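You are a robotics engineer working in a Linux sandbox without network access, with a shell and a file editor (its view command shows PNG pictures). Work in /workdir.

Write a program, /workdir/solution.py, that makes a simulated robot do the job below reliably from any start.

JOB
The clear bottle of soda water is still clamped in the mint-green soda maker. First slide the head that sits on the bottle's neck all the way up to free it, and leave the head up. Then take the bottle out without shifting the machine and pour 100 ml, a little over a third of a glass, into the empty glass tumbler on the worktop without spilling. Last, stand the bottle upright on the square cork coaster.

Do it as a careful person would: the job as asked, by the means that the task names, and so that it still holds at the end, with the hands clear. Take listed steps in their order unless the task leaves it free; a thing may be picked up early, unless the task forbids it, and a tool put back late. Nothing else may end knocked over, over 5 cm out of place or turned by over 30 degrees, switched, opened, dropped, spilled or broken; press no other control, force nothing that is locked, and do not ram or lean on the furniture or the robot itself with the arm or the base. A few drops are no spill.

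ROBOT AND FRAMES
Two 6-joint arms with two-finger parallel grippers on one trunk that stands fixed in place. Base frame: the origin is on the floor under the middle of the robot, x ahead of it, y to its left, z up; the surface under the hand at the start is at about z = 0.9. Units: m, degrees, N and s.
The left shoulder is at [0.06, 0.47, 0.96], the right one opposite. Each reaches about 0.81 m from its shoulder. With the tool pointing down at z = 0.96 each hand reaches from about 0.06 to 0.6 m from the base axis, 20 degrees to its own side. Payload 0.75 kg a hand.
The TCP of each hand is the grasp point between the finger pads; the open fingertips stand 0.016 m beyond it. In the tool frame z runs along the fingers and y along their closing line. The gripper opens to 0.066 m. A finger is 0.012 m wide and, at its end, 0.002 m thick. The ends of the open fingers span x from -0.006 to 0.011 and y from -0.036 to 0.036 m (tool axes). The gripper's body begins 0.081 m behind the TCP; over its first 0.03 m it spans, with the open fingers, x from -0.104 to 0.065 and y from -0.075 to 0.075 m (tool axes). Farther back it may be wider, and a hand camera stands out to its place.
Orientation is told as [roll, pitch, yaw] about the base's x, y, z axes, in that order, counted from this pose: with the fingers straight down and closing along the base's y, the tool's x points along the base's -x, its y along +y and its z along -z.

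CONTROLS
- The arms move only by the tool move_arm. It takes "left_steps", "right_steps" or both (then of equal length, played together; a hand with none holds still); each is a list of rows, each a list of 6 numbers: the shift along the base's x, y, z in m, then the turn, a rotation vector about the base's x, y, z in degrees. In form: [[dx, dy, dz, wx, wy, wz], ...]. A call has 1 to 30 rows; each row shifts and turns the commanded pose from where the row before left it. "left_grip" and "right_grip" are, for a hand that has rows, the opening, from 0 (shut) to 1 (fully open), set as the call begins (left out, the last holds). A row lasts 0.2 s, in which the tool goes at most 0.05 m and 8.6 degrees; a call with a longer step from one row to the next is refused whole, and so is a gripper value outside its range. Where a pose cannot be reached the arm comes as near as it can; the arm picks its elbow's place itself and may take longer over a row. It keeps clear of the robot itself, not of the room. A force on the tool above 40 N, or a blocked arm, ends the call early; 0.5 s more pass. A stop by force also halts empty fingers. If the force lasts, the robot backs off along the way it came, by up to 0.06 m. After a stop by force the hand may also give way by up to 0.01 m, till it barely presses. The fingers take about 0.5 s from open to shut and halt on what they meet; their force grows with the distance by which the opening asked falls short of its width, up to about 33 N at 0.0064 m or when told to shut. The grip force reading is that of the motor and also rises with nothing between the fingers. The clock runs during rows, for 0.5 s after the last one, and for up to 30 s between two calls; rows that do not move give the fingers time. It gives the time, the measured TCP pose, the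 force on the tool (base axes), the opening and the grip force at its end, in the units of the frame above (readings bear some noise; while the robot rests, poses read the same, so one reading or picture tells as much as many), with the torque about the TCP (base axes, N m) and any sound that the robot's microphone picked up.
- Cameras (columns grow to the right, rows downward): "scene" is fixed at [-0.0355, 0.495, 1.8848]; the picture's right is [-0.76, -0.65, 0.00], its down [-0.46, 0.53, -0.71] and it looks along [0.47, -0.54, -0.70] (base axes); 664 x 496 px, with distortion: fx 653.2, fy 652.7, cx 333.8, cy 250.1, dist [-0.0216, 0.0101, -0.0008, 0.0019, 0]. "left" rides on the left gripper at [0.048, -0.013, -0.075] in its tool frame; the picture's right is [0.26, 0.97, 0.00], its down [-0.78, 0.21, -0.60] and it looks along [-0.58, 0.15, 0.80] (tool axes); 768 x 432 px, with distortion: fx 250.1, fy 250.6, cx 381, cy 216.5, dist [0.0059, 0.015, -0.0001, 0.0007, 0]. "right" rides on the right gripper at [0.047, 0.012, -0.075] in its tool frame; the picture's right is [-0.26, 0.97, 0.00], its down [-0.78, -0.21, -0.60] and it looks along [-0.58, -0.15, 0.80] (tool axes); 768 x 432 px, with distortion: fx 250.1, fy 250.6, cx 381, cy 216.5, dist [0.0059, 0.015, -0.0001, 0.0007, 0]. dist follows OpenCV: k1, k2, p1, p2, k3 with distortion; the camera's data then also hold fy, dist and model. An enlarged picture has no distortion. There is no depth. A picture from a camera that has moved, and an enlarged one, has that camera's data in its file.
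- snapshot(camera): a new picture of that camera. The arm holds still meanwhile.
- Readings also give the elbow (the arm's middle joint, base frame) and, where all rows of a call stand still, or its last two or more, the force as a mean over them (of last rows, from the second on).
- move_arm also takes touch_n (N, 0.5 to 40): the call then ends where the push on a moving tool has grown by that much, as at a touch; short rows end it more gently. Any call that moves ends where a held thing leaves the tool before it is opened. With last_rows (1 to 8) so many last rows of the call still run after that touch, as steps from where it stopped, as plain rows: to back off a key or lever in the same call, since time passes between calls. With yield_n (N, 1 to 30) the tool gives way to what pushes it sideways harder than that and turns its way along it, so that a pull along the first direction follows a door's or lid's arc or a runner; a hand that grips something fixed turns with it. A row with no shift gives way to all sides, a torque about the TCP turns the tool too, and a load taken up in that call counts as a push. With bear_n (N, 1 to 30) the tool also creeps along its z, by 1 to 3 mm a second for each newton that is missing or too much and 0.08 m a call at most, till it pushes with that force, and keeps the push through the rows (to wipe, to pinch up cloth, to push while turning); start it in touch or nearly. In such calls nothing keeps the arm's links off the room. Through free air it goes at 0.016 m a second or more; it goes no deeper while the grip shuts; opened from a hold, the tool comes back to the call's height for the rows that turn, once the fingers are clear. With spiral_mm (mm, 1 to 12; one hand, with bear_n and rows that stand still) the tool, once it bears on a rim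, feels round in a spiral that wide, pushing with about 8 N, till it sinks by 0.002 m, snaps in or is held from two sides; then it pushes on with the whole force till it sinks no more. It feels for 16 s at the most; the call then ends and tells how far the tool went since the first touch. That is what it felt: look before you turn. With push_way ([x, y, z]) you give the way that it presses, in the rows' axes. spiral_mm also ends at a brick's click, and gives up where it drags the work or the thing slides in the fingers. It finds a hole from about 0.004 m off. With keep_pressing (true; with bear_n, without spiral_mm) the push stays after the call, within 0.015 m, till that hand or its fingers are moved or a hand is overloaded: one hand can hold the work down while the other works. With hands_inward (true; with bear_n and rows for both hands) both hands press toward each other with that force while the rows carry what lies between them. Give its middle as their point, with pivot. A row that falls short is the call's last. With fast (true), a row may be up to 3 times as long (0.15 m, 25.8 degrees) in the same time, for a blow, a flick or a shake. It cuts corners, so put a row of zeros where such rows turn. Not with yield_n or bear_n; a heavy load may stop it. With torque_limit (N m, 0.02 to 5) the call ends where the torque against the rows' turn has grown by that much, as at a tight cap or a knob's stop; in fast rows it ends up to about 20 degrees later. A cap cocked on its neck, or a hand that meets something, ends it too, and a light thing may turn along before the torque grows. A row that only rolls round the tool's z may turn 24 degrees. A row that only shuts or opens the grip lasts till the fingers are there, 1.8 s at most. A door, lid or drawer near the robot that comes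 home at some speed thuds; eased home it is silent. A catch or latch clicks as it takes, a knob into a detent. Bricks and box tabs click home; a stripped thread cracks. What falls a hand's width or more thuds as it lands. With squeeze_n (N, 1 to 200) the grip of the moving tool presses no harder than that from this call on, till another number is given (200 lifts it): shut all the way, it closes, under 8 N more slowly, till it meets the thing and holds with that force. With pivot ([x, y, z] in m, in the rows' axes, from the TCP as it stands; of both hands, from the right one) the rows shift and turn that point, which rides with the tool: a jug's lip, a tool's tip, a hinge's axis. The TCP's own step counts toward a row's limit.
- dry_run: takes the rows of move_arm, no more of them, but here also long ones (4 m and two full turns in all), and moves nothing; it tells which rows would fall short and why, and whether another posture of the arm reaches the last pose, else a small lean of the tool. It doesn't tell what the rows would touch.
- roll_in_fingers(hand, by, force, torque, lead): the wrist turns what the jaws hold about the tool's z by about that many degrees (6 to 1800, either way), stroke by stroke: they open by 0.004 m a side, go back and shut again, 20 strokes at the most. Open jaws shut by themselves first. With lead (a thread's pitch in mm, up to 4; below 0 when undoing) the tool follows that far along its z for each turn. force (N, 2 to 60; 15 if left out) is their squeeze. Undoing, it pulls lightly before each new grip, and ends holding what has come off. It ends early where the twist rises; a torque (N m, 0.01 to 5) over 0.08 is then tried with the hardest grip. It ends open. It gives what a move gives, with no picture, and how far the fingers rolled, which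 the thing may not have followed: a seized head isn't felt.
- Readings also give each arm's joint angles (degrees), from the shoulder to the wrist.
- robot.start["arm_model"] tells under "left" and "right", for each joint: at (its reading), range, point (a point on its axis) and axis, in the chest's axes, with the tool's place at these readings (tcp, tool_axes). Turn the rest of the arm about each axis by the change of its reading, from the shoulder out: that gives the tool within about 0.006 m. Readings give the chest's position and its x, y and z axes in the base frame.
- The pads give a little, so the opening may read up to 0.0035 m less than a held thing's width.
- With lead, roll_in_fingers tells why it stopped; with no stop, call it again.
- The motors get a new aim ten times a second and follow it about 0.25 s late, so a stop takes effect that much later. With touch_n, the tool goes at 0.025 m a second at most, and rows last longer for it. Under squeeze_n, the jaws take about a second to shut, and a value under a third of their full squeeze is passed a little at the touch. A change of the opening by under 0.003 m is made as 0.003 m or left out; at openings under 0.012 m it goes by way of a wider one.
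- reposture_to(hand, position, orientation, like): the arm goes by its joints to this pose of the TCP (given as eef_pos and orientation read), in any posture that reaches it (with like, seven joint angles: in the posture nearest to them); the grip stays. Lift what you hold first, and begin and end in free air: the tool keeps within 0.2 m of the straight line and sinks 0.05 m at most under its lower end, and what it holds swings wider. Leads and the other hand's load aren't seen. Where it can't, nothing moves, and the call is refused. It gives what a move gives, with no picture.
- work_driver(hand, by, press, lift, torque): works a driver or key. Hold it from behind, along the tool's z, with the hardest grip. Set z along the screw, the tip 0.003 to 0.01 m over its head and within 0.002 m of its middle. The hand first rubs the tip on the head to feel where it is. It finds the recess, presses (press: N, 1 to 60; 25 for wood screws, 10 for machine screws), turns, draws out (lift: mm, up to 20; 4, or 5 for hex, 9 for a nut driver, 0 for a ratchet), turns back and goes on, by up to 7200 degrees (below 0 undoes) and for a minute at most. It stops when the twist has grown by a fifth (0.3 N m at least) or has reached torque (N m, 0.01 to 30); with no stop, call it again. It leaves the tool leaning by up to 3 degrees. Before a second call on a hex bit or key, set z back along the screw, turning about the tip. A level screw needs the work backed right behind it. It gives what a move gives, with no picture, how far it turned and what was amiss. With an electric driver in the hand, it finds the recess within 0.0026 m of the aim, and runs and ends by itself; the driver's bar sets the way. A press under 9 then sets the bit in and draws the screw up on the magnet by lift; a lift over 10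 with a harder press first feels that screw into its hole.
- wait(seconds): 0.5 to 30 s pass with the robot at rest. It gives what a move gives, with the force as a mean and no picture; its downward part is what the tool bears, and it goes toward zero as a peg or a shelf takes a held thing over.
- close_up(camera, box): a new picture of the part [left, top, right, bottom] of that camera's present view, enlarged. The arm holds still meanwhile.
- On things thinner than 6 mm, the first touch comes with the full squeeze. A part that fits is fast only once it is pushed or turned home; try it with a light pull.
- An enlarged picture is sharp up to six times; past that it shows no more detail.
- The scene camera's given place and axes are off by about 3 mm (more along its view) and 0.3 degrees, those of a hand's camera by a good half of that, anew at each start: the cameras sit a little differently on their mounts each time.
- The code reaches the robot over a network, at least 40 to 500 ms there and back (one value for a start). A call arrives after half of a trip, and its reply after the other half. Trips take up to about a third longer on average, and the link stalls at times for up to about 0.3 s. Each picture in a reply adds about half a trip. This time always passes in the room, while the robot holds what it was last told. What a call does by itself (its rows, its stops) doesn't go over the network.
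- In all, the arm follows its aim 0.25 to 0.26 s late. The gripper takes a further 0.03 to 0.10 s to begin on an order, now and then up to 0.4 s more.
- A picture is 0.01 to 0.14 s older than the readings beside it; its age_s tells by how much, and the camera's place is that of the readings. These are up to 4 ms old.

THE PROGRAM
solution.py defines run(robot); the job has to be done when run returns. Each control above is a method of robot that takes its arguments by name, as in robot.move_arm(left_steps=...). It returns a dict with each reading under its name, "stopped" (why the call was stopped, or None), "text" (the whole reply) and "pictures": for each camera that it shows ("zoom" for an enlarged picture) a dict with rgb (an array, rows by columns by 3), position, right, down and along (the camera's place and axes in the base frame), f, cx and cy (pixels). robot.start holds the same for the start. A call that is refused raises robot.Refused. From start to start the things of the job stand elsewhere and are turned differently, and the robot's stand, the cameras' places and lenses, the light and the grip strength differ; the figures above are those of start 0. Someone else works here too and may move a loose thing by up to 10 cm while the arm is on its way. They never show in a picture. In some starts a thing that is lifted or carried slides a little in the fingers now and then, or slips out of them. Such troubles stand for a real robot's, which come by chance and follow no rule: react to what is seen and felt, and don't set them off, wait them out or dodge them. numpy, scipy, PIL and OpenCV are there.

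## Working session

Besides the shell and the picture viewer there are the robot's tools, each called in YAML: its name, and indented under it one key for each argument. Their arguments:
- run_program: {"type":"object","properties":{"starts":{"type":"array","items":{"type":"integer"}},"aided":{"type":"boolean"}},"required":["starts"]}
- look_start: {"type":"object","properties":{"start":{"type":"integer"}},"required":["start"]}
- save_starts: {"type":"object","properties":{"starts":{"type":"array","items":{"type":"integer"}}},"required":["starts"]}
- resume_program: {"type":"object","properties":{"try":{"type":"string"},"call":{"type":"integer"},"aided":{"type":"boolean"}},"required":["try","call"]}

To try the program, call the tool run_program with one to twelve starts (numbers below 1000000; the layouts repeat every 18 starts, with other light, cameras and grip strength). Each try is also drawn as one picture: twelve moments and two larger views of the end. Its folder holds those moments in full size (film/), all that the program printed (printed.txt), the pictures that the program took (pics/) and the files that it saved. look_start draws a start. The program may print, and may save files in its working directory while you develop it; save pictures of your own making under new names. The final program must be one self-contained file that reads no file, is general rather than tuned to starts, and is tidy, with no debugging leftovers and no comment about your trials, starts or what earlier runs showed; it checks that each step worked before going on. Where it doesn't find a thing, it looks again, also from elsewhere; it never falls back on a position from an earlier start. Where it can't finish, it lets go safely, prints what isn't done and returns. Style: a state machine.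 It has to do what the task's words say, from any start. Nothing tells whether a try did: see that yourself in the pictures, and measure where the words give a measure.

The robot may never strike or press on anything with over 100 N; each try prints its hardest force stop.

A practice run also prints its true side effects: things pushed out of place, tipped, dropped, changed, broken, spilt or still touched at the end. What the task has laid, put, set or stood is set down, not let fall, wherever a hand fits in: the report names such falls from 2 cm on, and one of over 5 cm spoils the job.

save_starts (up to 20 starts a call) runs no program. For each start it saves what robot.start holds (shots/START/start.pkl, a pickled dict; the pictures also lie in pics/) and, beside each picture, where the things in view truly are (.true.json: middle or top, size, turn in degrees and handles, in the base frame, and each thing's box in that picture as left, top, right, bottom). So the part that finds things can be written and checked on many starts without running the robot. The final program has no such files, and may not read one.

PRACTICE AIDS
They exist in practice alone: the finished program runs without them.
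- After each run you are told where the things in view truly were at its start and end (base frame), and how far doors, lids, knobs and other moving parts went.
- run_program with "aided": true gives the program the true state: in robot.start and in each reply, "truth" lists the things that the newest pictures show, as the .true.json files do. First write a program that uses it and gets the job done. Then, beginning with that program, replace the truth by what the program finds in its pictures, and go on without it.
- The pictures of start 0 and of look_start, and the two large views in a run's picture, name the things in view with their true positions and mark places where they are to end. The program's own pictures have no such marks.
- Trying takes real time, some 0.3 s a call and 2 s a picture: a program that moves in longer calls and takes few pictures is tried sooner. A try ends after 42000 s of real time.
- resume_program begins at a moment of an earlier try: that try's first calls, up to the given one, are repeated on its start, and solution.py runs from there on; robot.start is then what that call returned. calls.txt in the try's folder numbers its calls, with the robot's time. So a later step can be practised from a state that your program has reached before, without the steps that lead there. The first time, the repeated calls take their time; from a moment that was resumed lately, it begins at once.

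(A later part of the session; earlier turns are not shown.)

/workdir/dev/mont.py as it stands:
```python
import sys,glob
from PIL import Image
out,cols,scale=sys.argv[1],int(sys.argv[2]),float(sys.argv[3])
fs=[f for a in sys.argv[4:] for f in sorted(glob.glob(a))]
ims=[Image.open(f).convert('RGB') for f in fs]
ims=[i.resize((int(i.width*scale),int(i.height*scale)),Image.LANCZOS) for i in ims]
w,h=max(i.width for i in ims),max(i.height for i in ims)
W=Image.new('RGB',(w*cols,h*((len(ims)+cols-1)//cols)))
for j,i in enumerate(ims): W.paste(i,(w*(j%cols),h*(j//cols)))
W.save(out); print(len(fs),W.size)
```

run_program:
  starts: [2000,2001,2002,2003,2004,2005,2006,2007,2008,2009,2010,2011]
  aided: false

```text
start 2000: the program ran to its end; ended at 226 s after 133 calls; force stops 1, the hardest at 40 N; side effects: none; picture: runs/031_start2000/film.png
truly, at the start (base frame, m): soda maker head middle [0.511, 0.25, 1.139], slid to 0.055 (shut 0.0, open 0.055); soda bottle middle [0.511, 0.265, 1.01], turned 90.0 degrees; tumbler middle [0.428, 0.03, 0.95], turned -2.0 degrees; cork coaster middle [0.389, -0.271, 0.902], turned 58.0 degrees; kitchen scale tare button middle [0.374, 0.355, 0.919], slid to -0.0 (shut 0.0, open 0.002); kitchen scale middle [0.46, 0.41, 0.909], turned -90.0 degrees; sandwich press switch middle [0.529, -0.66, 0.928], turned to -7.0 degrees (shut -7.0, open 7.0); sandwich press plate middle [0.643, -0.55, 0.993], turned to -0.0 degrees (shut 0.0, open 100.0); soda gas button middle [0.511, 0.15, 1.234], slid to -0.0 (shut 0.0, open 0.003); soda maker middle [0.511, 0.215, 1.065], turned -180.0 degrees; stand mixer beater middle [0.55, 0.8, 1.031], turned to 0.0 degrees (shut 0.0, open 180.0); mixer bowl middle [0.55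, 0.782, 1.016], turned -90.0 degrees; sandwich press middle [0.666, -0.55, 0.934], turned -90.0 degrees
truly, at the end (base frame, m): soda maker head middle [0.511, 0.252, 1.194], slid to 0.0001 (shut 0.0, open 0.055); soda bottle middle [0.362, -0.057, 0.994], turned 71.0 degrees; tumbler middle [0.428, 0.03, 0.95], turned -2.0 degrees; cork coaster middle [0.389, -0.271, 0.902], turned 58.0 degrees; soda gas button middle [0.512, 0.152, 1.234], slid to -0.0 (shut 0.0, open 0.003); kitchen scale tare button middle [0.375, 0.356, 0.919], slid to -0.0 (shut 0.0, open 0.002); soda maker middle [0.512, 0.217, 1.065], turned -179.0 degrees; kitchen scale middle [0.46, 0.411, 0.909], turned -90.0 degrees; slow cooker lid middle [0.673, -0.1, 1.105], turned -90.0 degrees
truly, parts that move: soda maker head slides from 0 (shut) to 55 (open) mm: 55 at the start, -0 to 55 on the way, 0.1 at the end; kitchen scale tare button slides from 0 (shut) to 2 (open) mm: -0 at the start, -0 to -0 on the way, -0 at the end; sandwich press switch turns from -7 (shut) to 7 (open) degrees: -7 at the start, -7 to -7 on the way, -7 at the end; sandwich press plate turns from 0 (shut) to 100 (open) degrees: -0 at the start, -0 to -0 on the way, -0 at the end; soda gas button slides from 0 (shut) to 3 (open) mm: -0 at the start, -0 to -0 on the way, -0 at the end; stand mixer beater turns from 0 (shut) to 180 (open) degrees: 0 at the start, 0 to 0 on the way, 0 at the end; slow cooker heat dial turns from 210 (shut) to 0 (open) degrees: 210 at the start, 210 to 210 on the way, 210 at the end; napkin drawer slides from 0 (shut) to 350 (open) mm: 0 at the start, 0 to 0 on the way, 0 at the end
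check_head: the right arm was stopped: stopped in row 4 (right hand): the force on the tool passed its limit at 40 N (the readings are from after the stop); the commanded pose is now the measured one
take_out: the left arm was stopped: stopped in row 8 (left hand): the held thing left the tool; the commanded pose is now the measured one
take_out: the left arm was stopped: stopped in row 6 (left hand): the held thing left the tool; the commanded pose is now the measured one
park: the right hand finds no clear way
park: the right hand finds no clear way
park: the right hand finds no clear way
park: the right hand finds no clear way
park: the right hand finds no clear way
park: the right hand finds no clear way
Not done: the tumbler holds 0 ml instead of 100; the bottle was not seen standing on the coaster.

start 2001: the program ran to its end; ended at 496 s after 277 calls; force stops 0; side effects: soda bottle tipped; spilled 246 ml or g; soda bottle was dropped, not set down; something was spilt; picture: runs/031_start2001/film.png
truly, at the start (base frame, m): soda maker head middle [0.561, 0.25, 1.139], slid to 0.055 (shut 0.0, open 0.055); soda bottle middle [0.561, 0.265, 1.01], turned 90.0 degrees; tumbler middle [0.494, 0.017, 0.95], turned -110.0 degrees; cork coaster middle [0.467, -0.098, 0.902], turned -108.0 degrees; kitchen scale tare button middle [0.424, 0.355, 0.919], slid to -0.0 (shut 0.0, open 0.002); kitchen scale middle [0.51, 0.41, 0.909], turned -90.0 degrees; sandwich press switch middle [0.579, -0.66, 0.928], turned to -7.0 degrees (shut -7.0, open 7.0); soda gas button middle [0.561, 0.15, 1.234], slid to -0.0 (shut 0.0, open 0.003); soda maker middle [0.561, 0.215, 1.065], turned -180.0 degrees; sandwich press plate middle [0.693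, -0.55, 0.993], turned to -0.0 degrees (shut 0.0, open 100.0)
truly, at the end (base frame, m): soda maker head middle [0.561, 0.252, 1.194], slid to 0.0001 (shut 0.0, open 0.055); soda bottle middle [0.687, 0.243, 0.941], turned 75.0 degrees; tumbler middle [0.494, 0.017, 0.95], turned -110.0 degrees; cork coaster middle [0.467, -0.098, 0.902], turned -108.0 degrees; kitchen scale tare button middle [0.424, 0.356, 0.919], slid to -0.0 (shut 0.0, open 0.002); soda gas button middle [0.562, 0.152, 1.234], slid to -0.0 (shut 0.0, open 0.003); soda maker middle [0.562, 0.217, 1.065], turned -180.0 degrees; kitchen scale middle [0.51, 0.411, 0.909], turned -90.0 degrees; slow cooker heat dial middle [0.593, -0.1, 0.952], turned to 210.0 degrees (shut 210.0, open 0.0)
truly, parts that move: soda maker head slides from 0 (shut) to 55 (open) mm: 55 at the start, -0 to 55 on the way, 0.1 at the end; kitchen scale tare button slides from 0 (shut) to 2 (open) mm: -0 at the start, -0 to -0 on the way, -0 at the end; sandwich press switch turns from -7 (shut) to 7 (open) degrees: -7 at the start, -7 to -7 on the way, -7 at the end; soda gas button slides from 0 (shut) to 3 (open) mm: -0 at the start, -0 to -0 on the way, -0 at the end; sandwich press plate turns from 0 (shut) to 100 (open) degrees: -0 at the start, -0 to -0 on the way, -0 at the end; slow cooker heat dial turns from 210 (shut) to 0 (open) degrees: 210 at the start, 210 to 210 on the way, 210 at the end; napkin drawer slides from 0 (shut) to 350 (open) mm: 0 at the start, 0 to 0 on the way, 0 at the end
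take_out: the left arm was stopped: stopped in row 6 (left hand): the held thing left the tool; the commanded pose is now the measured one
pick_up: the bottle is not to be seen
pick_up: the bottle is not to be seen
pick_up: the bottle is not to be seen
pick_up: the bottle is not to be seen
pick_up: the bottle is not to be seen
pick_up: the bottle is not to be seen
pick_up: the bottle is not to be seen
pick_up: the bottle is not to be seen
Not done: the bottle is not out of the machine; the tumbler holds 0 ml instead of 100; the bottle was not seen standing on the coaster.

start 2002: the program ran to its end; ended at 241 s after 128 calls; force stops 0; side effects: none; picture: runs/031_start2002/film.png
truly, at the start (base frame, m): soda maker head middle [0.511, 0.15, 1.139], slid to 0.055 (shut 0.0, open 0.055); soda bottle middle [0.511, 0.165, 1.01], turned 90.0 degrees; tumbler middle [0.467, -0.088, 0.95], turned -101.0 degrees; cork coaster middle [0.447, -0.219, 0.902], turned 129.0 degrees; kitchen scale tare button middle [0.374, 0.255, 0.919], slid to -0.0 (shut 0.0, open 0.002); kitchen scale middle [0.46, 0.31, 0.909], turned -90.0 degrees; stand mixer beater middle [0.55, 0.7, 1.031], turned to 0.0 degrees (shut 0.0, open 180.0); mixer bowl middle [0.55, 0.682, 1.016], turned -90.0 degrees; stand mixer head middle [0.631, 0.7, 1.186], turned to -0.0 degrees (shut 0.0, open 50.0); slow cooker heat dial middle [0.543, -0.2, 0.952], turned to 210.0 degrees (shut 210.0, open 0.0); sandwich press plate middle [0.643, -0.65, 0.993], turned to -0.0 degrees (shut 0.0, open 100.0); sandwich press switch middle [0.529, -0.76, 0.928], turned to -7.0 degrees (shut -7.0, open 7.0)
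truly, at the end (base frame, m): soda maker head middle [0.511, 0.151, 1.194], slid to 0.0001 (shut 0.0, open 0.055); soda bottle middle [0.449, -0.218, 0.999], turned 55.0 degrees; tumbler middle [0.467, -0.088, 0.95], turned -101.0 degrees; cork coaster middle [0.447, -0.219, 0.902], turned 129.0 degrees; kitchen scale tare button middle [0.374, 0.255, 0.919], slid to -0.0 (shut 0.0, open 0.002); kitchen scale middle [0.46, 0.31, 0.909], turned -90.0 degrees; soda gas button middle [0.511, 0.05, 1.234], slid to -0.0 (shut 0.0, open 0.003); soda maker middle [0.511, 0.115, 1.065], turned -180.0 degrees; slow cooker heat dial middle [0.543, -0.2, 0.952], turned to 210.0 degrees (shut 210.0, open 0.0); slow cooker lid middle [0.673, -0.2, 1.105], turned -90.0 degrees; slow cooker middle [0.673, -0.2, 0.99], turned -90.0 degrees
truly, parts that move: soda maker head slides from 0 (shut) to 55 (open) mm: 55 at the start, -0 to 55 on the way, 0.1 at the end; kitchen scale tare button slides from 0 (shut) to 2 (open) mm: -0 at the start, -0 to -0 on the way, -0 at the end; stand mixer beater turns from 0 (shut) to 180 (open) degrees: 0 at the start, 0 to 0 on the way, 0 at the end; stand mixer head turns from 0 (shut) to 50 (open) degrees: -0 at the start, -0 to -0 on the way, -0 at the end; slow cooker heat dial turns from 210 (shut) to 0 (open) degrees: 210 at the start, 210 to 210 on the way, 210 at the end; sandwich press plate turns from 0 (shut) to 100 (open) degrees: -0 at the start, -0 to -0 on the way, -0 at the end; sandwich press switch turns from -7 (shut) to 7 (open) degrees: -7 at the start, -7 to -7 on the way, -7 at the end; soda gas button slides from 0 (shut) to 3 (open) mm: -0 at the start, -0 to -0 on the way, -0 at the end
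Done, with 99 ml in the tumbler.

start 2003: the program ran to its end; ended at 239 s after 135 calls; force stops 0; side effects: none; picture: runs/031_start2003/film.png
truly, at the start (base frame, m): soda maker head middle [0.511, 0.15, 1.139], slid to 0.055 (shut 0.0, open 0.055); soda bottle middle [0.511, 0.165, 1.01], turned 90.0 degrees; tumbler middle [0.38, 0.014, 0.95], turned 108.0 degrees; cork coaster middle [0.355, -0.21, 0.902], turned 174.0 degrees; kitchen scale tare button middle [0.374, 0.255, 0.919], slid to -0.0 (shut 0.0, open 0.002); kitchen scale middle [0.46, 0.31, 0.909], turned -90.0 degrees; stand mixer beater middle [0.55, 0.7, 1.031], turned to 0.0 degrees (shut 0.0, open 180.0); mixer bowl middle [0.55, 0.682, 1.016], turned -90.0 degrees; stand mixer head middle [0.631, 0.7, 1.186], turned to -0.0 degrees (shut 0.0, open 50.0); sandwich press plate middle [0.643, -0.65, 0.993], turned to -0.0 degrees (shut 0.0, open 100.0); sandwich press switch middle [0.529, -0.76, 0.928], turned to -7.0 degrees (shut -7.0, open 7.0)
truly, at the end (base frame, m): soda maker head middle [0.515, 0.156, 1.194], slid to 0.0001 (shut 0.0, open 0.055); soda bottle middle [0.357, -0.204, 0.999], turned 63.0 degrees; tumbler middle [0.38, 0.014, 0.95], turned 108.0 degrees; cork coaster middle [0.355, -0.21, 0.902], turned 174.0 degrees; kitchen scale tare button middle [0.375, 0.259, 0.919], slid to -0.0 (shut 0.0, open 0.002); kitchen scale middle [0.46, 0.315, 0.909], turned -89.0 degrees; slow cooker heat dial middle [0.543, -0.2, 0.952], turned to 210.0 degrees (shut 210.0, open 0.0); soda gas button middle [0.516, 0.056, 1.234], slid to -0.0 (shut 0.0, open 0.003); soda maker middle [0.515, 0.121, 1.065], turned -179.0 degrees; slow cooker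 lid middle [0.673, -0.2, 1.105], turned -90.0 degrees; slow cooker middle [0.673, -0.2, 0.99], turned -90.0 degrees
truly, parts that move: soda maker head slides from 0 (shut) to 55 (open) mm: 55 at the start, -0 to 55 on the way, 0.1 at the end; kitchen scale tare button slides from 0 (shut) to 2 (open) mm: -0 at the start, -0 to -0 on the way, -0 at the end; stand mixer beater turns from 0 (shut) to 180 (open) degrees: 0 at the start, 0 to 0 on the way, 0 at the end; stand mixer head turns from 0 (shut) to 50 (open) degrees: -0 at the start, -0 to -0 on the way, -0 at the end; sandwich press plate turns from 0 (shut) to 100 (open) degrees: -0 at the start, -0 to -0 on the way, -0 at the end; sandwich press switch turns from -7 (shut) to 7 (open) degrees: -7 at the start, -7 to -7 on the way, -7 at the end; soda gas button slides from 0 (shut) to 3 (open) mm: -0 at the start, -0 to -0 on the way, -0 at the end; slow cooker heat dial turns from 210 (shut) to 0 (open) degrees: 210 at the start, 210 to 210 on the way, 210 at the end
Done, with 103 ml in the tumbler.

start 2004: the program ran to its end; ended at 265 s after 143 calls; force stops 0; side effects: none; picture: runs/031_start2004/film.png
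truly, at the start (base frame, m): soda maker head middle [0.561, 0.25, 1.139], slid to 0.055 (shut 0.0, open 0.055); soda bottle middle [0.561, 0.265, 1.01], turned 90.0 degrees; tumbler middle [0.431, 0.015, 0.95], turned -2.0 degrees; cork coaster middle [0.486, -0.134, 0.902], turned 55.0 degrees; kitchen scale middle [0.51, 0.41, 0.909], turned -90.0 degrees; sandwich press switch middle [0.579, -0.66, 0.928], turned to -7.0 degrees (shut -7.0, open 7.0); soda gas button middle [0.561, 0.15, 1.234], slid to -0.0 (shut 0.0, open 0.003); soda maker middle [0.561, 0.215, 1.065], turned -180.0 degrees; sandwich press plate middle [0.693, -0.55, 0.993], turned to -0.0 degrees (shut 0.0, open 100.0)
truly, at the end (base frame, m): soda maker head middle [0.562, 0.255, 1.194], slid to 0.0 (shut 0.0, open 0.055); soda bottle middle [0.485, -0.133, 0.999], turned 49.0 degrees; tumbler middle [0.431, 0.015, 0.95], turned -2.0 degrees; cork coaster middle [0.486, -0.134, 0.902], turned 55.0 degrees; kitchen scale tare button middle [0.425, 0.358, 0.919], slid to -0.0 (shut 0.0, open 0.002); soda gas button middle [0.564, 0.154, 1.234], slid to -0.0 (shut 0.0, open 0.003); soda maker middle [0.563, 0.219, 1.065], turned -179.0 degrees; kitchen scale middle [0.51, 0.414, 0.909], turned -89.0 degrees; slow cooker heat dial middle [0.593, -0.1, 0.952], turned to 210.0 degrees (shut 210.0, open 0.0)
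truly, parts that move: soda maker head slides from 0 (shut) to 55 (open) mm: 55 at the start, -0 to 55 on the way, 0 at the end; sandwich press switch turns from -7 (shut) to 7 (open) degrees: -7 at the start, -7 to -7 on the way, -7 at the end; soda gas button slides from 0 (shut) to 3 (open) mm: -0 at the start, -0 to -0 on the way, -0 at the end; sandwich press plate turns from 0 (shut) to 100 (open) degrees: -0 at the start, -0 to -0 on the way, -0 at the end; kitchen scale tare button slides from 0 (shut) to 2 (open) mm: -0 at the start, -0 to -0 on the way, -0 at the end; slow cooker heat dial turns from 210 (shut) to 0 (open) degrees: 210 at the start, 210 to 210 on the way, 210 at the end; napkin drawer slides from 0 (shut) to 350 (open) mm: 0 at the start, 0 to 0 on the way, 0 at the end; whisk drawer slides from 0 (shut) to 350 (open) mm: 0 at the start, 0 to 0 on the way, 0 at the end
Done, with 97 ml in the tumbler.

start 2005: the program ran to its end; ended at 267 s after 140 calls; force stops 0; side effects: none; picture: runs/031_start2005/film.png
truly, at the start (base frame, m): soda maker head middle [0.561, 0.25, 1.139], slid to 0.055 (shut 0.0, open 0.055); soda bottle middle [0.561, 0.265, 1.01], turned 90.0 degrees; tumbler middle [0.517, -0.046, 0.95], turned -148.0 degrees; cork coaster middle [0.476, -0.201, 0.902], turned -36.0 degrees; kitchen scale tare button middle [0.424, 0.355, 0.919], slid to -0.0 (shut 0.0, open 0.002); kitchen scale middle [0.51, 0.41, 0.909], turned -90.0 degrees; sandwich press switch middle [0.579, -0.66, 0.928], turned to -7.0 degrees (shut -7.0, open 7.0); soda gas button middle [0.561, 0.15, 1.234], slid to -0.0 (shut 0.0, open 0.003); soda maker middle [0.561, 0.215, 1.065], turned -180.0 degrees; sandwich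 press plate middle [0.693, -0.55, 0.993], turned to -0.0 degrees (shut 0.0, open 100.0)
truly, at the end (base frame, m): soda maker head middle [0.562, 0.251, 1.194], slid to 0.0 (shut 0.0, open 0.055); soda bottle middle [0.476, -0.195, 0.999], turned 47.0 degrees; tumbler middle [0.517, -0.046, 0.95], turned -148.0 degrees; cork coaster middle [0.476, -0.201, 0.902], turned -36.0 degrees; kitchen scale tare button middle [0.424, 0.355, 0.919], slid to -0.0 (shut 0.0, open 0.002); soda gas button middle [0.563, 0.151, 1.234], slid to -0.0 (shut 0.0, open 0.003); soda maker middle [0.562, 0.216, 1.065], turned -180.0 degrees; kitchen scale middle [0.51, 0.411, 0.909], turned -90.0 degrees; slow cooker heat dial middle [0.593, -0.1, 0.952], turned to 210.0 degrees (shut 210.0, open 0.0)
truly, parts that move: soda maker head slides from 0 (shut) to 55 (open) mm: 55 at the start, -0 to 55 on the way, 0 at the end; kitchen scale tare button slides from 0 (shut) to 2 (open) mm: -0 at the start, -0 to -0 on the way, -0 at the end; sandwich press switch turns from -7 (shut) to 7 (open) degrees: -7 at the start, -7 to -7 on the way, -7 at the end; soda gas button slides from 0 (shut) to 3 (open) mm: -0 at the start, -0 to -0 on the way, -0 at the end; sandwich press plate turns from 0 (shut) to 100 (open) degrees: -0 at the start, -0 to -0 on the way, -0 at the end; slow cooker heat dial turns from 210 (shut) to 0 (open) degrees: 210 at the start, 210 to 210 on the way, 210 at the end; napkin drawer slides from 0 (shut) to 350 (open) mm: 0 at the start, 0 to 0 on the way, 0 at the end; slow cooker wall switch turns from 0 (shut) to 18 (open) degrees: 18 at the start, 18 to 18 on the way, 18 at the end
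Done, with 97 ml in the tumbler.

start 2006: the program ran to its end; ended at 329 s after 173 calls; force stops 0; side effects: none; picture: runs/031_start2006/film.png
truly, at the start (base frame, m): soda maker head middle [0.561, 0.15, 1.139], slid to 0.055 (shut 0.0, open 0.055); soda bottle middle [0.561, 0.165, 1.01], turned 90.0 degrees; tumbler middle [0.421, -0.05, 0.95], turned 54.0 degrees; cork coaster middle [0.425, -0.249, 0.902], turned 143.0 degrees; kitchen scale tare button middle [0.424, 0.255, 0.919], slid to -0.0 (shut 0.0, open 0.002); kitchen scale middle [0.51, 0.31, 0.909], turned -90.0 degrees; stand mixer beater middle [0.6, 0.7, 1.031], turned to 0.0 degrees (shut 0.0, open 180.0); mixer bowl middle [0.6, 0.682, 1.016], turned -90.0 degrees; stand mixer head middle [0.681, 0.7, 1.186], turned to -0.0 degrees (shut 0.0, open 50.0); slow cooker heat dial middle [0.593, -0.2, 0.952], turned to 210.0 degrees (shut 210.0, open 0.0)
truly, at the end (base frame, m): soda maker head middle [0.562, 0.151, 1.194], slid to 0.0 (shut 0.0, open 0.055); soda bottle middle [0.424, -0.246, 0.999], turned 61.0 degrees; tumbler middle [0.421, -0.05, 0.95], turned 54.0 degrees; cork coaster middle [0.425, -0.249, 0.902], turned 143.0 degrees; kitchen scale tare button middle [0.424, 0.256, 0.919], slid to -0.0 (shut 0.0, open 0.002); kitchen scale middle [0.51, 0.311, 0.909], turned -90.0 degrees; soda gas button middle [0.562, 0.051, 1.234], slid to -0.0 (shut 0.0, open 0.003); slow cooker heat dial middle [0.593, -0.2, 0.952], turned to 210.0 degrees (shut 210.0, open 0.0); soda maker middle [0.562, 0.116, 1.065], turned -180.0 degrees; slow cooker lid middle [0.723, -0.2, 1.105], turned -90.0 degrees
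truly, parts that move: soda maker head slides from 0 (shut) to 55 (open) mm: 55 at the start, -0 to 55 on the way, 0 at the end; kitchen scale tare button slides from 0 (shut) to 2 (open) mm: -0 at the start, -0 to -0 on the way, -0 at the end; stand mixer beater turns from 0 (shut) to 180 (open) degrees: 0 at the start, 0 to 0 on the way, 0 at the end; stand mixer head turns from 0 (shut) to 50 (open) degrees: -0 at the start, -0 to -0 on the way, -0 at the end; slow cooker heat dial turns from 210 (shut) to 0 (open) degrees: 210 at the start, 210 to 210 on the way, 210 at the end; soda gas button slides from 0 (shut) to 3 (open) mm: -0 at the start, -0 to -0 on the way, -0 at the end; napkin drawer slides from 0 (shut) to 350 (open) mm: 0 at the start, 0 to 0 on the way, 0 at the end
pick_up: the right arm was stopped: stopped in row 7 (right hand): the held thing left the tool; the commanded pose is now the measured one
Done, with 106 ml in the tumbler.

start 2007: the program ran to its end; ended at 287 s after 152 calls; force stops 0; side effects: none; picture: runs/031_start2007/film.png
truly, at the start (base frame, m): soda maker head middle [0.511, 0.15, 1.139], slid to 0.055 (shut 0.0, open 0.055); soda bottle middle [0.511, 0.165, 1.01], turned 90.0 degrees; tumbler middle [0.367, -0.123, 0.95], turned -108.0 degrees; cork coaster middle [0.401, -0.316, 0.902], turned -19.0 degrees; kitchen scale tare button middle [0.374, 0.255, 0.919], slid to -0.0 (shut 0.0, open 0.002); kitchen scale middle [0.46, 0.31, 0.909], turned -90.0 degrees; stand mixer beater middle [0.55, 0.7, 1.031], turned to 0.0 degrees (shut 0.0, open 180.0); mixer bowl middle [0.55, 0.682, 1.016], turned -90.0 degrees; stand mixer head middle [0.631, 0.7, 1.186], turned to -0.0 degrees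 (shut 0.0, open 50.0); slow cooker heat dial middle [0.543, -0.2, 0.952], turned to 210.0 degrees (shut 210.0, open 0.0); sandwich press plate middle [0.643, -0.65, 0.993], turned to -0.0 degrees (shut 0.0, open 100.0); sandwich press switch middle [0.529, -0.76, 0.928], turned to -7.0 degrees (shut -7.0, open 7.0)
truly, at the end (base frame, m): soda maker head middle [0.511, 0.151, 1.194], slid to 0.0001 (shut 0.0, open 0.055); soda bottle middle [0.4, -0.311, 0.999], turned 44.0 degrees; tumbler middle [0.367, -0.123, 0.95], turned -108.0 degrees; cork coaster middle [0.401, -0.316, 0.902], turned -19.0 degrees; kitchen scale tare button middle [0.374, 0.255, 0.919], slid to -0.0 (shut 0.0, open 0.002); kitchen scale middle [0.46, 0.31, 0.909], turned -90.0 degrees; soda gas button middle [0.512, 0.05, 1.234], slid to -0.0 (shut 0.0, open 0.003); slow cooker heat dial middle [0.543, -0.2, 0.952], turned to 210.0 degrees (shut 210.0, open 0.0); soda maker middle [0.511, 0.115, 1.065], turned -180.0 degrees; slow cooker lid middle [0.673, -0.2, 1.105], turned -90.0 degrees; slow cooker middle [0.673, -0.2, 0.99], turned -90.0 degrees
truly, parts that move: soda maker head slides from 0 (shut) to 55 (open) mm: 55 at the start, -0 to 55 on the way, 0.1 at the end; kitchen scale tare button slides from 0 (shut) to 2 (open) mm: -0 at the start, -0 to -0 on the way, -0 at the end; stand mixer beater turns from 0 (shut) to 180 (open) degrees: 0 at the start, 0 to 0 on the way, 0 at the end; stand mixer head turns from 0 (shut) to 50 (open) degrees: -0 at the start, -0 to -0 on the way, -0 at the end; slow cooker heat dial turns from 210 (shut) to 0 (open) degrees: 210 at the start, 210 to 210 on the way, 210 at the end; sandwich press plate turns from 0 (shut) to 100 (open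) degrees: -0 at the start, -0 to -0 on the way, -0 at the end; sandwich press switch turns from -7 (shut) to 7 (open) degrees: -7 at the start, -7 to -7 on the way, -7 at the end; soda gas button slides from 0 (shut) to 3 (open) mm: -0 at the start, -0 to -0 on the way, -0 at the end
Done, with 98 ml in the tumbler.

start 2008: the program ran to its end; ended at 600 s after 295 calls; force stops 0; side effects: soda bottle tipped; spilled 174 ml or g; soda bottle was dropped, not set down; something was spilt; picture: runs/031_start2008/film.png
truly, at the start (base frame, m): soda maker head middle [0.561, 0.25, 1.139], slid to 0.055 (shut 0.0, open 0.055); soda bottle middle [0.561, 0.265, 1.01], turned 90.0 degrees; tumbler middle [0.441, 0.06, 0.95], turned -120.0 degrees; cork coaster middle [0.484, -0.124, 0.902], turned 131.0 degrees; kitchen scale middle [0.51, 0.41, 0.909], turned -90.0 degrees; sandwich press switch middle [0.579, -0.66, 0.928], turned to -7.0 degrees (shut -7.0, open 7.0); soda gas button middle [0.561, 0.15, 1.234], slid to -0.0 (shut 0.0, open 0.003); soda maker middle [0.561, 0.215, 1.065], turned -180.0 degrees; sandwich press plate middle [0.693, -0.55, 0.993], turned to -0.0 degrees (shut 0.0, open 100.0)
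truly, at the end (base frame, m): soda maker head middle [0.56, 0.252, 1.194], slid to 0.0 (shut 0.0, open 0.055); soda bottle middle [0.174, 0.225, 0.036], turned -115.0 degrees; tumbler middle [0.441, 0.06, 0.95], turned -120.0 degrees; cork coaster middle [0.484, -0.124, 0.902], turned 131.0 degrees; kitchen scale tare button middle [0.425, 0.356, 0.919], slid to -0.0 (shut 0.0, open 0.002); soda gas button middle [0.562, 0.152, 1.234], slid to -0.0 (shut 0.0, open 0.003); soda maker middle [0.561, 0.217, 1.065], turned -179.0 degrees; kitchen scale middle [0.51, 0.412, 0.909], turned -89.0 degrees; slow cooker heat dial middle [0.593, -0.1, 0.952], turned to 210.0 degrees (shut 210.0, open 0.0)
truly, parts that move: soda maker head slides from 0 (shut) to 55 (open) mm: 55 at the start, -0 to 55 on the way, 0 at the end; sandwich press switch turns from -7 (shut) to 7 (open) degrees: -7 at the start, -7 to -7 on the way, -7 at the end; soda gas button slides from 0 (shut) to 3 (open) mm: -0 at the start, -0 to -0 on the way, -0 at the end; sandwich press plate turns from 0 (shut) to 100 (open) degrees: -0 at the start, -0 to -0 on the way, -0 at the end; slow cooker heat dial turns from 210 (shut) to 0 (open) degrees: 210 at the start, 210 to 210 on the way, 210 at the end; kitchen scale tare button slides from 0 (shut) to 2 (open) mm: -0 at the start, -0 to -0 on the way, -0 at the end; napkin drawer slides from 0 (shut) to 350 (open) mm: 0 at the start, 0 to 0 on the way, -0 at the end
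aim: the right arm was stopped: stopped in row 14 (right hand): the held thing left the tool; the commanded pose is now the measured one
pick_up: the bottle is not to be seen
pick_up: the bottle is not to be seen
pick_up: the bottle is not to be seen
pick_up: the bottle is not to be seen
pick_up: the bottle is not to be seen
pick_up: the bottle is not to be seen
pick_up: the bottle is not to be seen
pick_up: the bottle is not to be seen
Not done: the tumbler holds 0 ml instead of 100; the bottle was not seen standing on the coaster.

start 2009: the program ran to its end; ended at 330 s after 148 calls; force stops 0; side effects: none; picture: runs/031_start2009/film.png
truly, at the start (base frame, m): soda maker head middle [0.561, 0.25, 1.139], slid to 0.055 (shut 0.0, open 0.055); soda bottle middle [0.561, 0.265, 1.01], turned 90.0 degrees; tumbler middle [0.394, 0.063, 0.95], turned -126.0 degrees; cork coaster middle [0.467, -0.153, 0.902], turned 156.0 degrees; kitchen scale middle [0.51, 0.41, 0.909], turned -90.0 degrees; sandwich press switch middle [0.579, -0.66, 0.928], turned to -7.0 degrees (shut -7.0, open 7.0); soda gas button middle [0.561, 0.15, 1.234], slid to -0.0 (shut 0.0, open 0.003); soda maker middle [0.561, 0.215, 1.065], turned -180.0 degrees; sandwich press plate middle [0.693, -0.55, 0.993], turned to -0.0 degrees (shut 0.0, open 100.0)
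truly, at the end (base frame, m): soda maker head middle [0.562, 0.251, 1.194], slid to 0.0001 (shut 0.0, open 0.055); soda bottle middle [0.468, -0.147, 0.999], turned 66.0 degrees; tumbler middle [0.394, 0.063, 0.95], turned -126.0 degrees; cork coaster middle [0.467, -0.153, 0.902], turned 156.0 degrees; soda gas button middle [0.562, 0.151, 1.234], slid to -0.0 (shut 0.0, open 0.003); soda maker middle [0.562, 0.216, 1.065], turned -180.0 degrees; kitchen scale middle [0.51, 0.411, 0.909], turned -90.0 degrees; slow cooker heat dial middle [0.593, -0.1, 0.952], turned to 210.0 degrees (shut 210.0, open 0.0)
truly, parts that move: soda maker head slides from 0 (shut) to 55 (open) mm: 55 at the start, -0 to 55 on the way, 0.1 at the end; sandwich press switch turns from -7 (shut) to 7 (open) degrees: -7 at the start, -7 to -7 on the way, -7 at the end; soda gas button slides from 0 (shut) to 3 (open) mm: -0 at the start, -0 to -0 on the way, -0 at the end; sandwich press plate turns from 0 (shut) to 100 (open) degrees: -0 at the start, -0 to -0 on the way, -0 at the end; slow cooker heat dial turns from 210 (shut) to 0 (open) degrees: 210 at the start, 210 to 210 on the way, 210 at the end; kitchen scale tare button slides from 0 (shut) to 2 (open) mm: -0 at the start, -0 to -0 on the way, -0 at the end; napkin drawer slides from 0 (shut) to 350 (open) mm: 0 at the start, 0 to 0 on the way, 0 at the end; whisk drawer slides from 0 (shut) to 350 (open) mm: 0 at the start, 0 to 0 on the way, 0 at the end
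Done, with 105 ml in the tumbler.

start 2010: the program ran to its end; ended at 246 s after 131 calls; force stops 0; side effects: none; picture: runs/031_start2010/film.png
truly, at the start (base frame, m): soda maker head middle [0.511, 0.15, 1.139], slid to 0.055 (shut 0.0, open 0.055); soda bottle middle [0.511, 0.165, 1.01], turned 90.0 degrees; tumbler middle [0.463, -0.104, 0.95], turned 136.0 degrees; cork coaster middle [0.399, -0.374, 0.902], turned 73.0 degrees; kitchen scale tare button middle [0.374, 0.255, 0.919], slid to -0.0 (shut 0.0, open 0.002); kitchen scale middle [0.46, 0.31, 0.909], turned -90.0 degrees; stand mixer beater middle [0.55, 0.7, 1.031], turned to 0.0 degrees (shut 0.0, open 180.0); mixer bowl middle [0.55, 0.682, 1.016], turned -90.0 degrees; stand mixer head middle [0.631, 0.7, 1.186], turned to -0.0 degrees (shut 0.0, open 50.0); slow cooker heat dial middle [0.543, -0.2, 0.952], turned to 210.0 degrees (shut 210.0, open 0.0); sandwich press plate middle [0.643, -0.65, 0.993], turned to -0.0 degrees (shut 0.0, open 100.0)
truly, at the end (base frame, m): soda maker head middle [0.512, 0.151, 1.194], slid to 0.0001 (shut 0.0, open 0.055); soda bottle middle [0.399, -0.369, 0.999], turned 39.0 degrees; tumbler middle [0.463, -0.104, 0.95], turned 136.0 degrees; cork coaster middle [0.399, -0.374, 0.902], turned 73.0 degrees; kitchen scale tare button middle [0.374, 0.255, 0.919], slid to -0.0 (shut 0.0, open 0.002); kitchen scale middle [0.46, 0.311, 0.909], turned -90.0 degrees; slow cooker heat dial middle [0.543, -0.2, 0.952], turned to 210.0 degrees (shut 210.0, open 0.0); soda gas button middle [0.512, 0.051, 1.234], slid to -0.0 (shut 0.0, open 0.003); soda maker middle [0.512, 0.116, 1.065], turned -180.0 degrees; slow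 cooker lid middle [0.673, -0.2, 1.105], turned -90.0 degrees; slow cooker middle [0.673, -0.2, 0.99], turned -90.0 degrees
truly, parts that move: soda maker head slides from 0 (shut) to 55 (open) mm: 55 at the start, -0 to 55 on the way, 0.1 at the end; kitchen scale tare button slides from 0 (shut) to 2 (open) mm: -0 at the start, -0 to -0 on the way, -0 at the end; stand mixer beater turns from 0 (shut) to 180 (open) degrees: 0 at the start, 0 to 0 on the way, 0 at the end; stand mixer head turns from 0 (shut) to 50 (open) degrees: -0 at the start, -0 to -0 on the way, -0 at the end; slow cooker heat dial turns from 210 (shut) to 0 (open) degrees: 210 at the start, 210 to 210 on the way, 210 at the end; sandwich press plate turns from 0 (shut) to 100 (open) degrees: -0 at the start, -0 to -0 on the way, -0 at the end; soda gas button slides from 0 (shut) to 3 (open) mm: -0 at the start, -0 to -0 on the way, -0 at the end; napkin drawer slides from 0 (shut) to 350 (open) mm: 0 at the start, 0 to 0 on the way, 0 at the end
Done, with 98 ml in the tumbler.

start 2011: the program ran to its end; ended at 247 s after 138 calls; force stops 0; side effects: none; picture: runs/031_start2011/film.png
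truly, at the start (base frame, m): soda maker head middle [0.511, 0.15, 1.139], slid to 0.055 (shut 0.0, open 0.055); soda bottle middle [0.511, 0.165, 1.01], turned 90.0 degrees; tumbler middle [0.419, -0.113, 0.95], turned 48.0 degrees; cork coaster middle [0.427, -0.368, 0.902], turned 101.0 degrees; kitchen scale tare button middle [0.374, 0.255, 0.919], slid to -0.0 (shut 0.0, open 0.002); kitchen scale middle [0.46, 0.31, 0.909], turned -90.0 degrees; stand mixer beater middle [0.55, 0.7, 1.031], turned to 0.0 degrees (shut 0.0, open 180.0); mixer bowl middle [0.55, 0.682, 1.016], turned -90.0 degrees; stand mixer head middle [0.631, 0.7, 1.186], turned to -0.0 degrees (shut 0.0, open 50.0); sandwich press plate middle [0.643, -0.65, 0.993], turned to -0.0 degrees (shut 0.0, open 100.0)
truly, at the end (base frame, m): soda maker head middle [0.512, 0.152, 1.194], slid to 0.0 (shut 0.0, open 0.055); soda bottle middle [0.429, -0.364, 0.999], turned 37.0 degrees; tumbler middle [0.419, -0.113, 0.95], turned 48.0 degrees; cork coaster middle [0.427, -0.368, 0.902], turned 101.0 degrees; kitchen scale tare button middle [0.374, 0.256, 0.919], slid to -0.0 (shut 0.0, open 0.002); kitchen scale middle [0.46, 0.311, 0.909], turned -90.0 degrees; soda gas button middle [0.512, 0.051, 1.234], slid to -0.0 (shut 0.0, open 0.003); slow cooker heat dial middle [0.543, -0.2, 0.952], turned to 210.0 degrees (shut 210.0, open 0.0); soda maker middle [0.512, 0.116, 1.065], turned -180.0 degrees; slow cooker lid middle [0.673, -0.2, 1.105], turned -90.0 degrees; slow cooker middle [0.673, -0.2, 0.99], turned -90.0 degrees
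truly, parts that move: soda maker head slides from 0 (shut) to 55 (open) mm: 55 at the start, -0 to 55 on the way, 0 at the end; kitchen scale tare button slides from 0 (shut) to 2 (open) mm: -0 at the start, -0 to -0 on the way, -0 at the end; stand mixer beater turns from 0 (shut) to 180 (open) degrees: 0 at the start, 0 to 0 on the way, 0 at the end; stand mixer head turns from 0 (shut) to 50 (open) degrees: -0 at the start, -0 to -0 on the way, -0 at the end; sandwich press plate turns from 0 (shut) to 100 (open) degrees: -0 at the start, -0 to -0 on the way, -0 at the end; soda gas button slides from 0 (shut) to 3 (open) mm: -0 at the start, -0 to -0 on the way, -0 at the end; slow cooker heat dial turns from 210 (shut) to 0 (open) degrees: 210 at the start, 210 to 210 on the way, 210 at the end; napkin drawer slides from 0 (shut) to 350 (open) mm: 0 at the start, 0 to 0 on the way, 0 at the end
Done, with 95 ml in the tumbler.
```

```bash
cd /workdir
ls runs/031_start2001 runs/031_start2001/film; sed -n 40,75p runs/031_start2001/calls.txt | cut -c1-200
```

```text
runs/031_start2001:
calls.txt
film
film.png
pics
printed.txt
solution.py

runs/031_start2001/film:
00_0s.png
01_25s.png
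02_57s.png
03_77s.png
04_101s.png
05_132s.png
06_173s.png
07_216s.png
08_272s.png
09_321s.png
10_398s.png
11_496s.png
40 92.7 s move_arm
41 93.5 s move_arm
42 94.3 s move_arm
43 95.2 s move_arm
44 97.0 s move_arm
45 98.1 s move_arm
46 100.9 s move_arm
47 103.1 s move_arm
48 105.8 s move_arm
49 108.8 s move_arm
50 111.9 s move_arm
51 114.8 s move_arm
52 117.6 s move_arm
53 120.5 s move_arm
54 123.3 s move_arm
55 123.5 s close_up
56 123.7 s snapshot
57 127.4 s move_arm
58 132.5 s move_arm
59 132.7 s snapshot
60 138.3 s move_arm
61 138.4 s snapshot
62 139.3 s close_up
63 143.4 s move_arm
64 145.5 s move_arm
65 145.6 s close_up
66 148.4 s move_arm
67 148.6 s close_up
68 151.5 s move_arm
69 152.8 s move_arm
70 154.8 s move_arm
71 156.5 s move_arm
72 158.7 s move_arm
73 161.8 s move_arm
74 163.5 s move_arm
75 163.6 s close_up
```

View /workdir/runs/031_start2001/film.png

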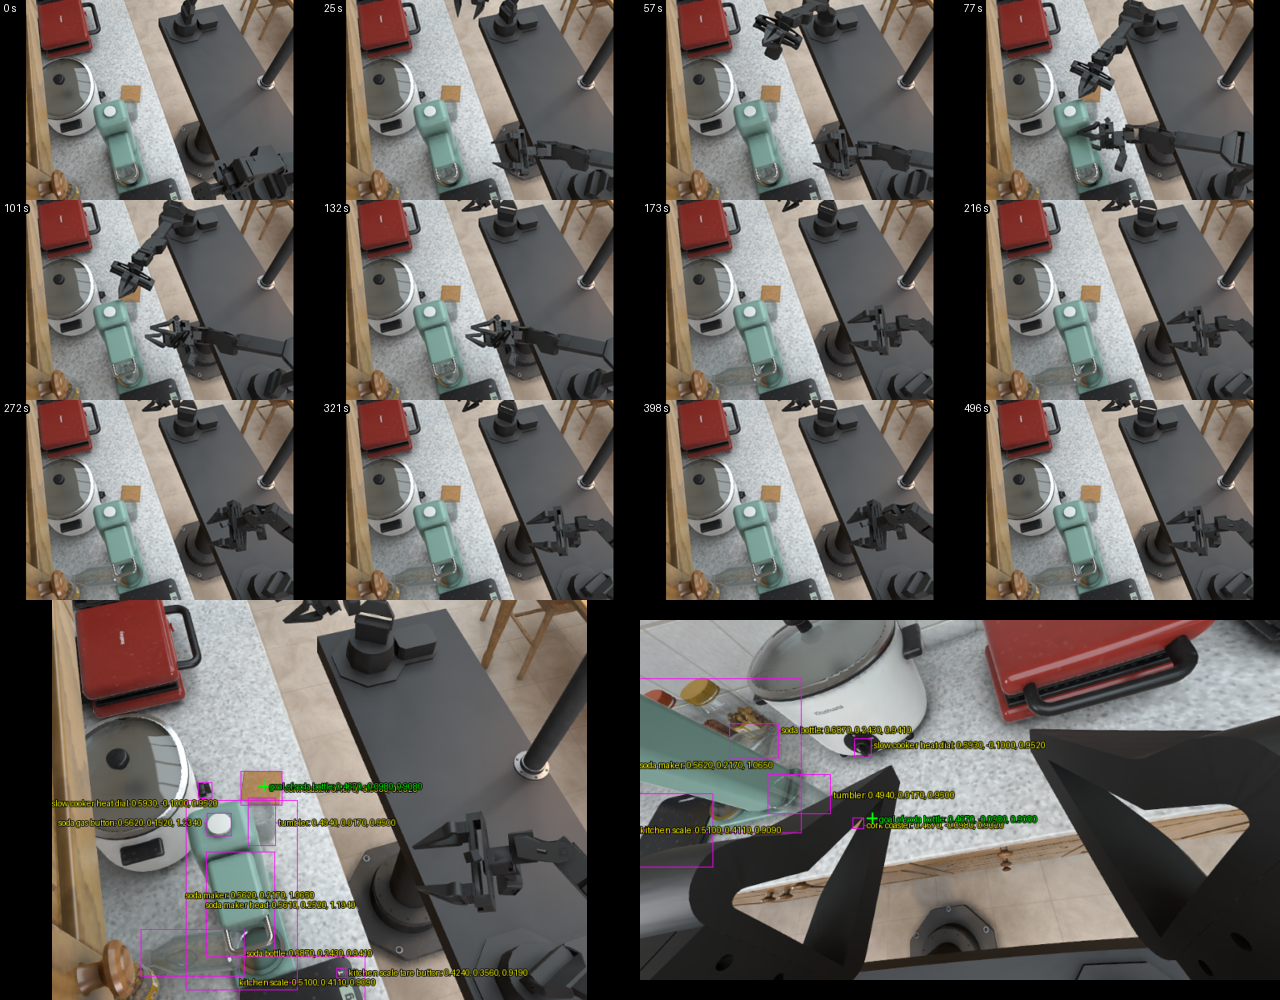

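```bash
cd /workdir; ls runs/031_start2001/pics | grep png | sed -n 12,24p | tr '\n' ' '; echo; ls runs/031_start2008/pics | grep png | sed -n 12,40p | tr '\n' ' '; echo; sed -n 55,112p runs/031_start2008/calls.txt | tr '\n' ';'; ls runs/031_start2008/film
```

```text
020_right.png 072_zoom.png 073_left.png 077_right.png 079_left.png 080_zoom.png 084_zoom.png 086_zoom.png 096_zoom.png 097_zoom.png 099_left.png 103_right.png 105_zoom.png 
022_right.png 070_zoom.png 071_left.png 075_right.png 077_left.png 078_zoom.png 086_zoom.png 088_zoom.png 091_zoom.png 092_zoom.png 094_zoom.png 102_zoom.png 103_zoom.png 105_zoom.png 106_right.png 112_zoom.png 114_zoom.png 115_zoom.png 118_left.png 120_right.png 121_zoom.png 131_zoom.png 133_left.png 136_right.png 139_zoom.png 140_zoom.png 144_zoom.png 145_right.png 148_left.png 
55 133.1 s snapshot;56 138.9 s move_arm;57 139.2 s snapshot;58 140.0 s close_up;59 144.1 s move_arm;60 145.2 s move_arm;61 146.4 s move_arm;62 147.5 s move_arm;63 149.8 s move_arm;64 150.1 s close_up;65 153.0 s move_arm;66 153.2 s close_up;67 157.4 s move_arm;68 157.6 s close_up;69 158.4 s close_up;70 163.6 s move_arm;71 163.9 s close_up;72 166.6 s move_arm;73 168.1 s move_arm;74 170.1 s move_arm;75 172.4 s move_arm;76 175.7 s move_arm;77 175.9 s close_up;78 176.7 s close_up;79 183.1 s move_arm;80 183.3 s close_up;81 183.6 s snapshot;82 187.2 s move_arm;83 189.4 s move_arm;84 190.6 s move_arm;85 192.7 s move_arm;86 192.9 s close_up;87 195.9 s move_arm;88 196.1 s close_up;89 196.9 s close_up;90 200.1 s move_arm;91 200.3 s snapshot;92 203.4 s move_arm;93 203.6 s snapshot;94 204.5 s close_up;95 209.8 s move_arm;96 211.2 s move_arm;97 213.4 s move_arm;98 215.2 s move_arm;99 216.9 s move_arm;100 219.3 s move_arm;101 224.1 s move_arm;102 224.4 s close_up;103 227.4 s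 move_arm;104 227.6 s snapshot;105 231.0 s move_arm;106 233.5 s move_arm;107 233.7 s snapshot;108 236.8 s move_arm;109 237.1 s close_up;110 238.5 s close_up;111 243.7 s move_arm;112 244.8 s move_arm;00_0s.png
01_21s.png
02_47s.png
03_83s.png
04_109s.png
05_140s.png
06_176s.png
07_224s.png
08_279s.png
09_391s.png
10_487s.png
11_600s.png
```

View /workdir/runs/031_start2008/film.png

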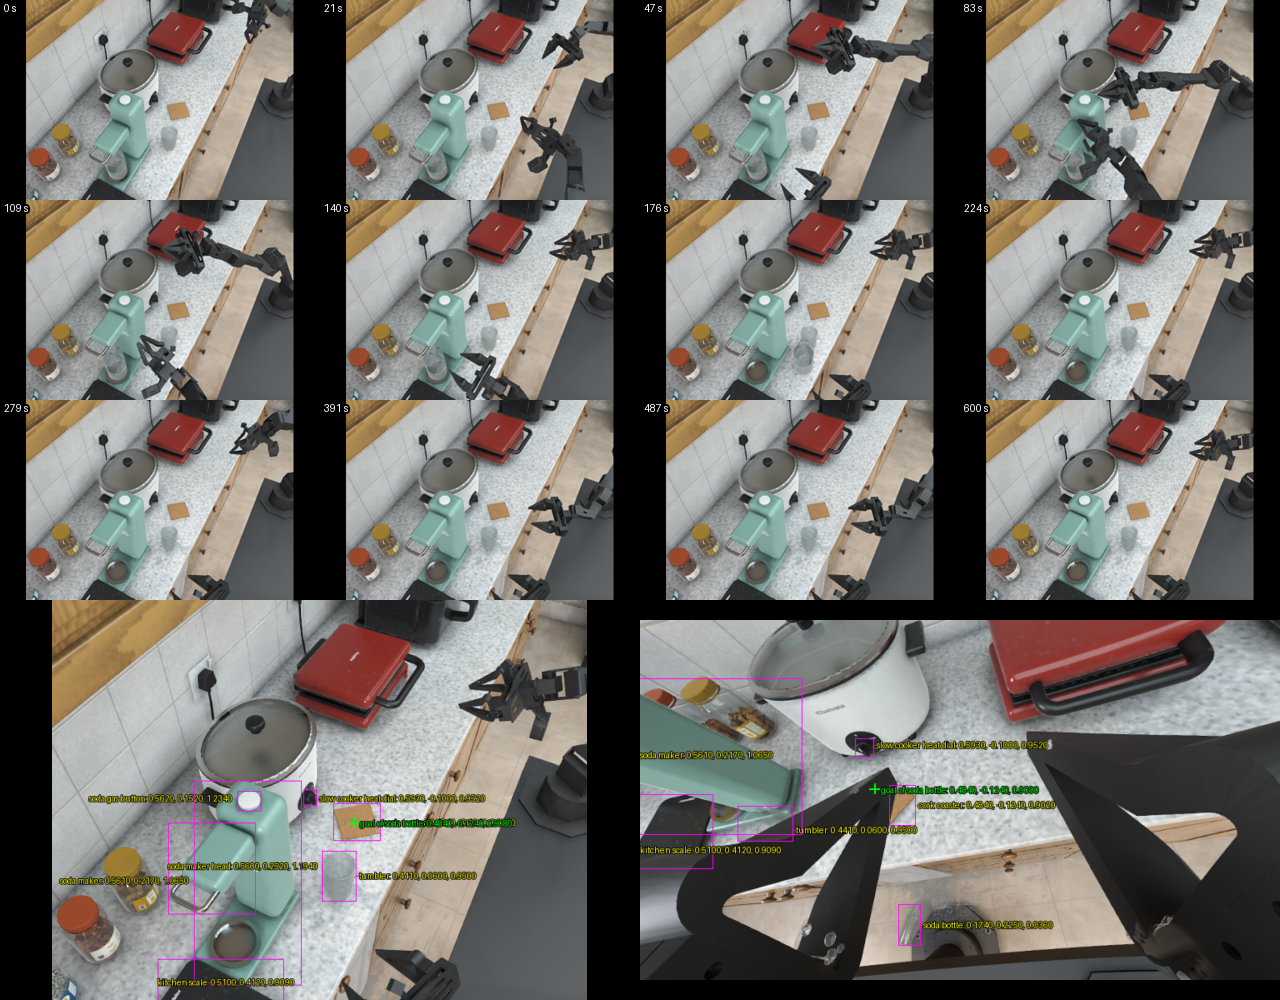

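```bash
cd /workdir; ls runs/031_start2000/pics | grep png | sed -n 12,40p | tr '\n' ' '; echo; sed -n 38,100p runs/031_start2000/calls.txt | sed 's/ s / /; s/move_arm/m/' | tr '\n' ';'; python3 dev/mont.py /tmp/g.png 3 0.6 runs/031_start2001/pics/084_zoom.png runs/031_start2001/pics/086_zoom.png runs/031_start2001/pics/079_left.png runs/031_start2008/pics/112_zoom.png runs/031_start2008/pics/114_zoom.png runs/031_start2008/pics/115_zoom.png
```

```text
021_right.png 067_zoom.png 068_left.png 071_right.png 076_left.png 077_zoom.png 084_zoom.png 087_zoom.png 095_zoom.png 098_right.png 105_left.png 106_zoom.png 114_zoom.png 123_zoom.png 126_right.png 131_left.png 132_zoom.png 140_zoom.png 142_zoom.png 151_zoom.png 155_zoom.png 
38 86.8 m;39 87.6 m;40 89.4 m;41 90.4 m;42 92.8 m;43 95.0 m;44 96.2 m;45 99.0 m;46 100.0 m;47 100.8 m;48 101.8 m;49 102.6 m;50 103.4 m;51 103.4 close_up;52 103.6 snapshot;53 105.6 m;54 106.9 m;55 107.0 snapshot;56 112.2 m;57 113.2 m;58 114.3 m;59 114.3 snapshot;60 115.0 close_up;61 118.8 m;62 119.8 m;63 120.8 m;64 121.8 m;65 124.0 m;66 124.0 close_up;67 126.7 m;68 126.7 close_up;69 130.0 m;70 131.2 m;71 133.2 m;72 134.8 m;73 136.9 m;74 139.6 m;75 139.6 close_up;76 140.6 m;77 141.4 m;78 141.5 snapshot;79 144.4 m;80 145.4 m;81 146.4 m;82 147.4 m;83 148.4 m;84 148.5 snapshot;85 149.2 close_up;86 152.4 m;87 153.4 m;88 154.4 m;89 155.3 m;90 156.3 m;91 158.3 m;92 158.4 close_up;93 161.0 m;94 162.2 m;95 164.2 m;96 165.8 m;97 168.0 m;98 170.6 m;99 170.7 close_up;100 171.6 m;6 (1380, 596)
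```

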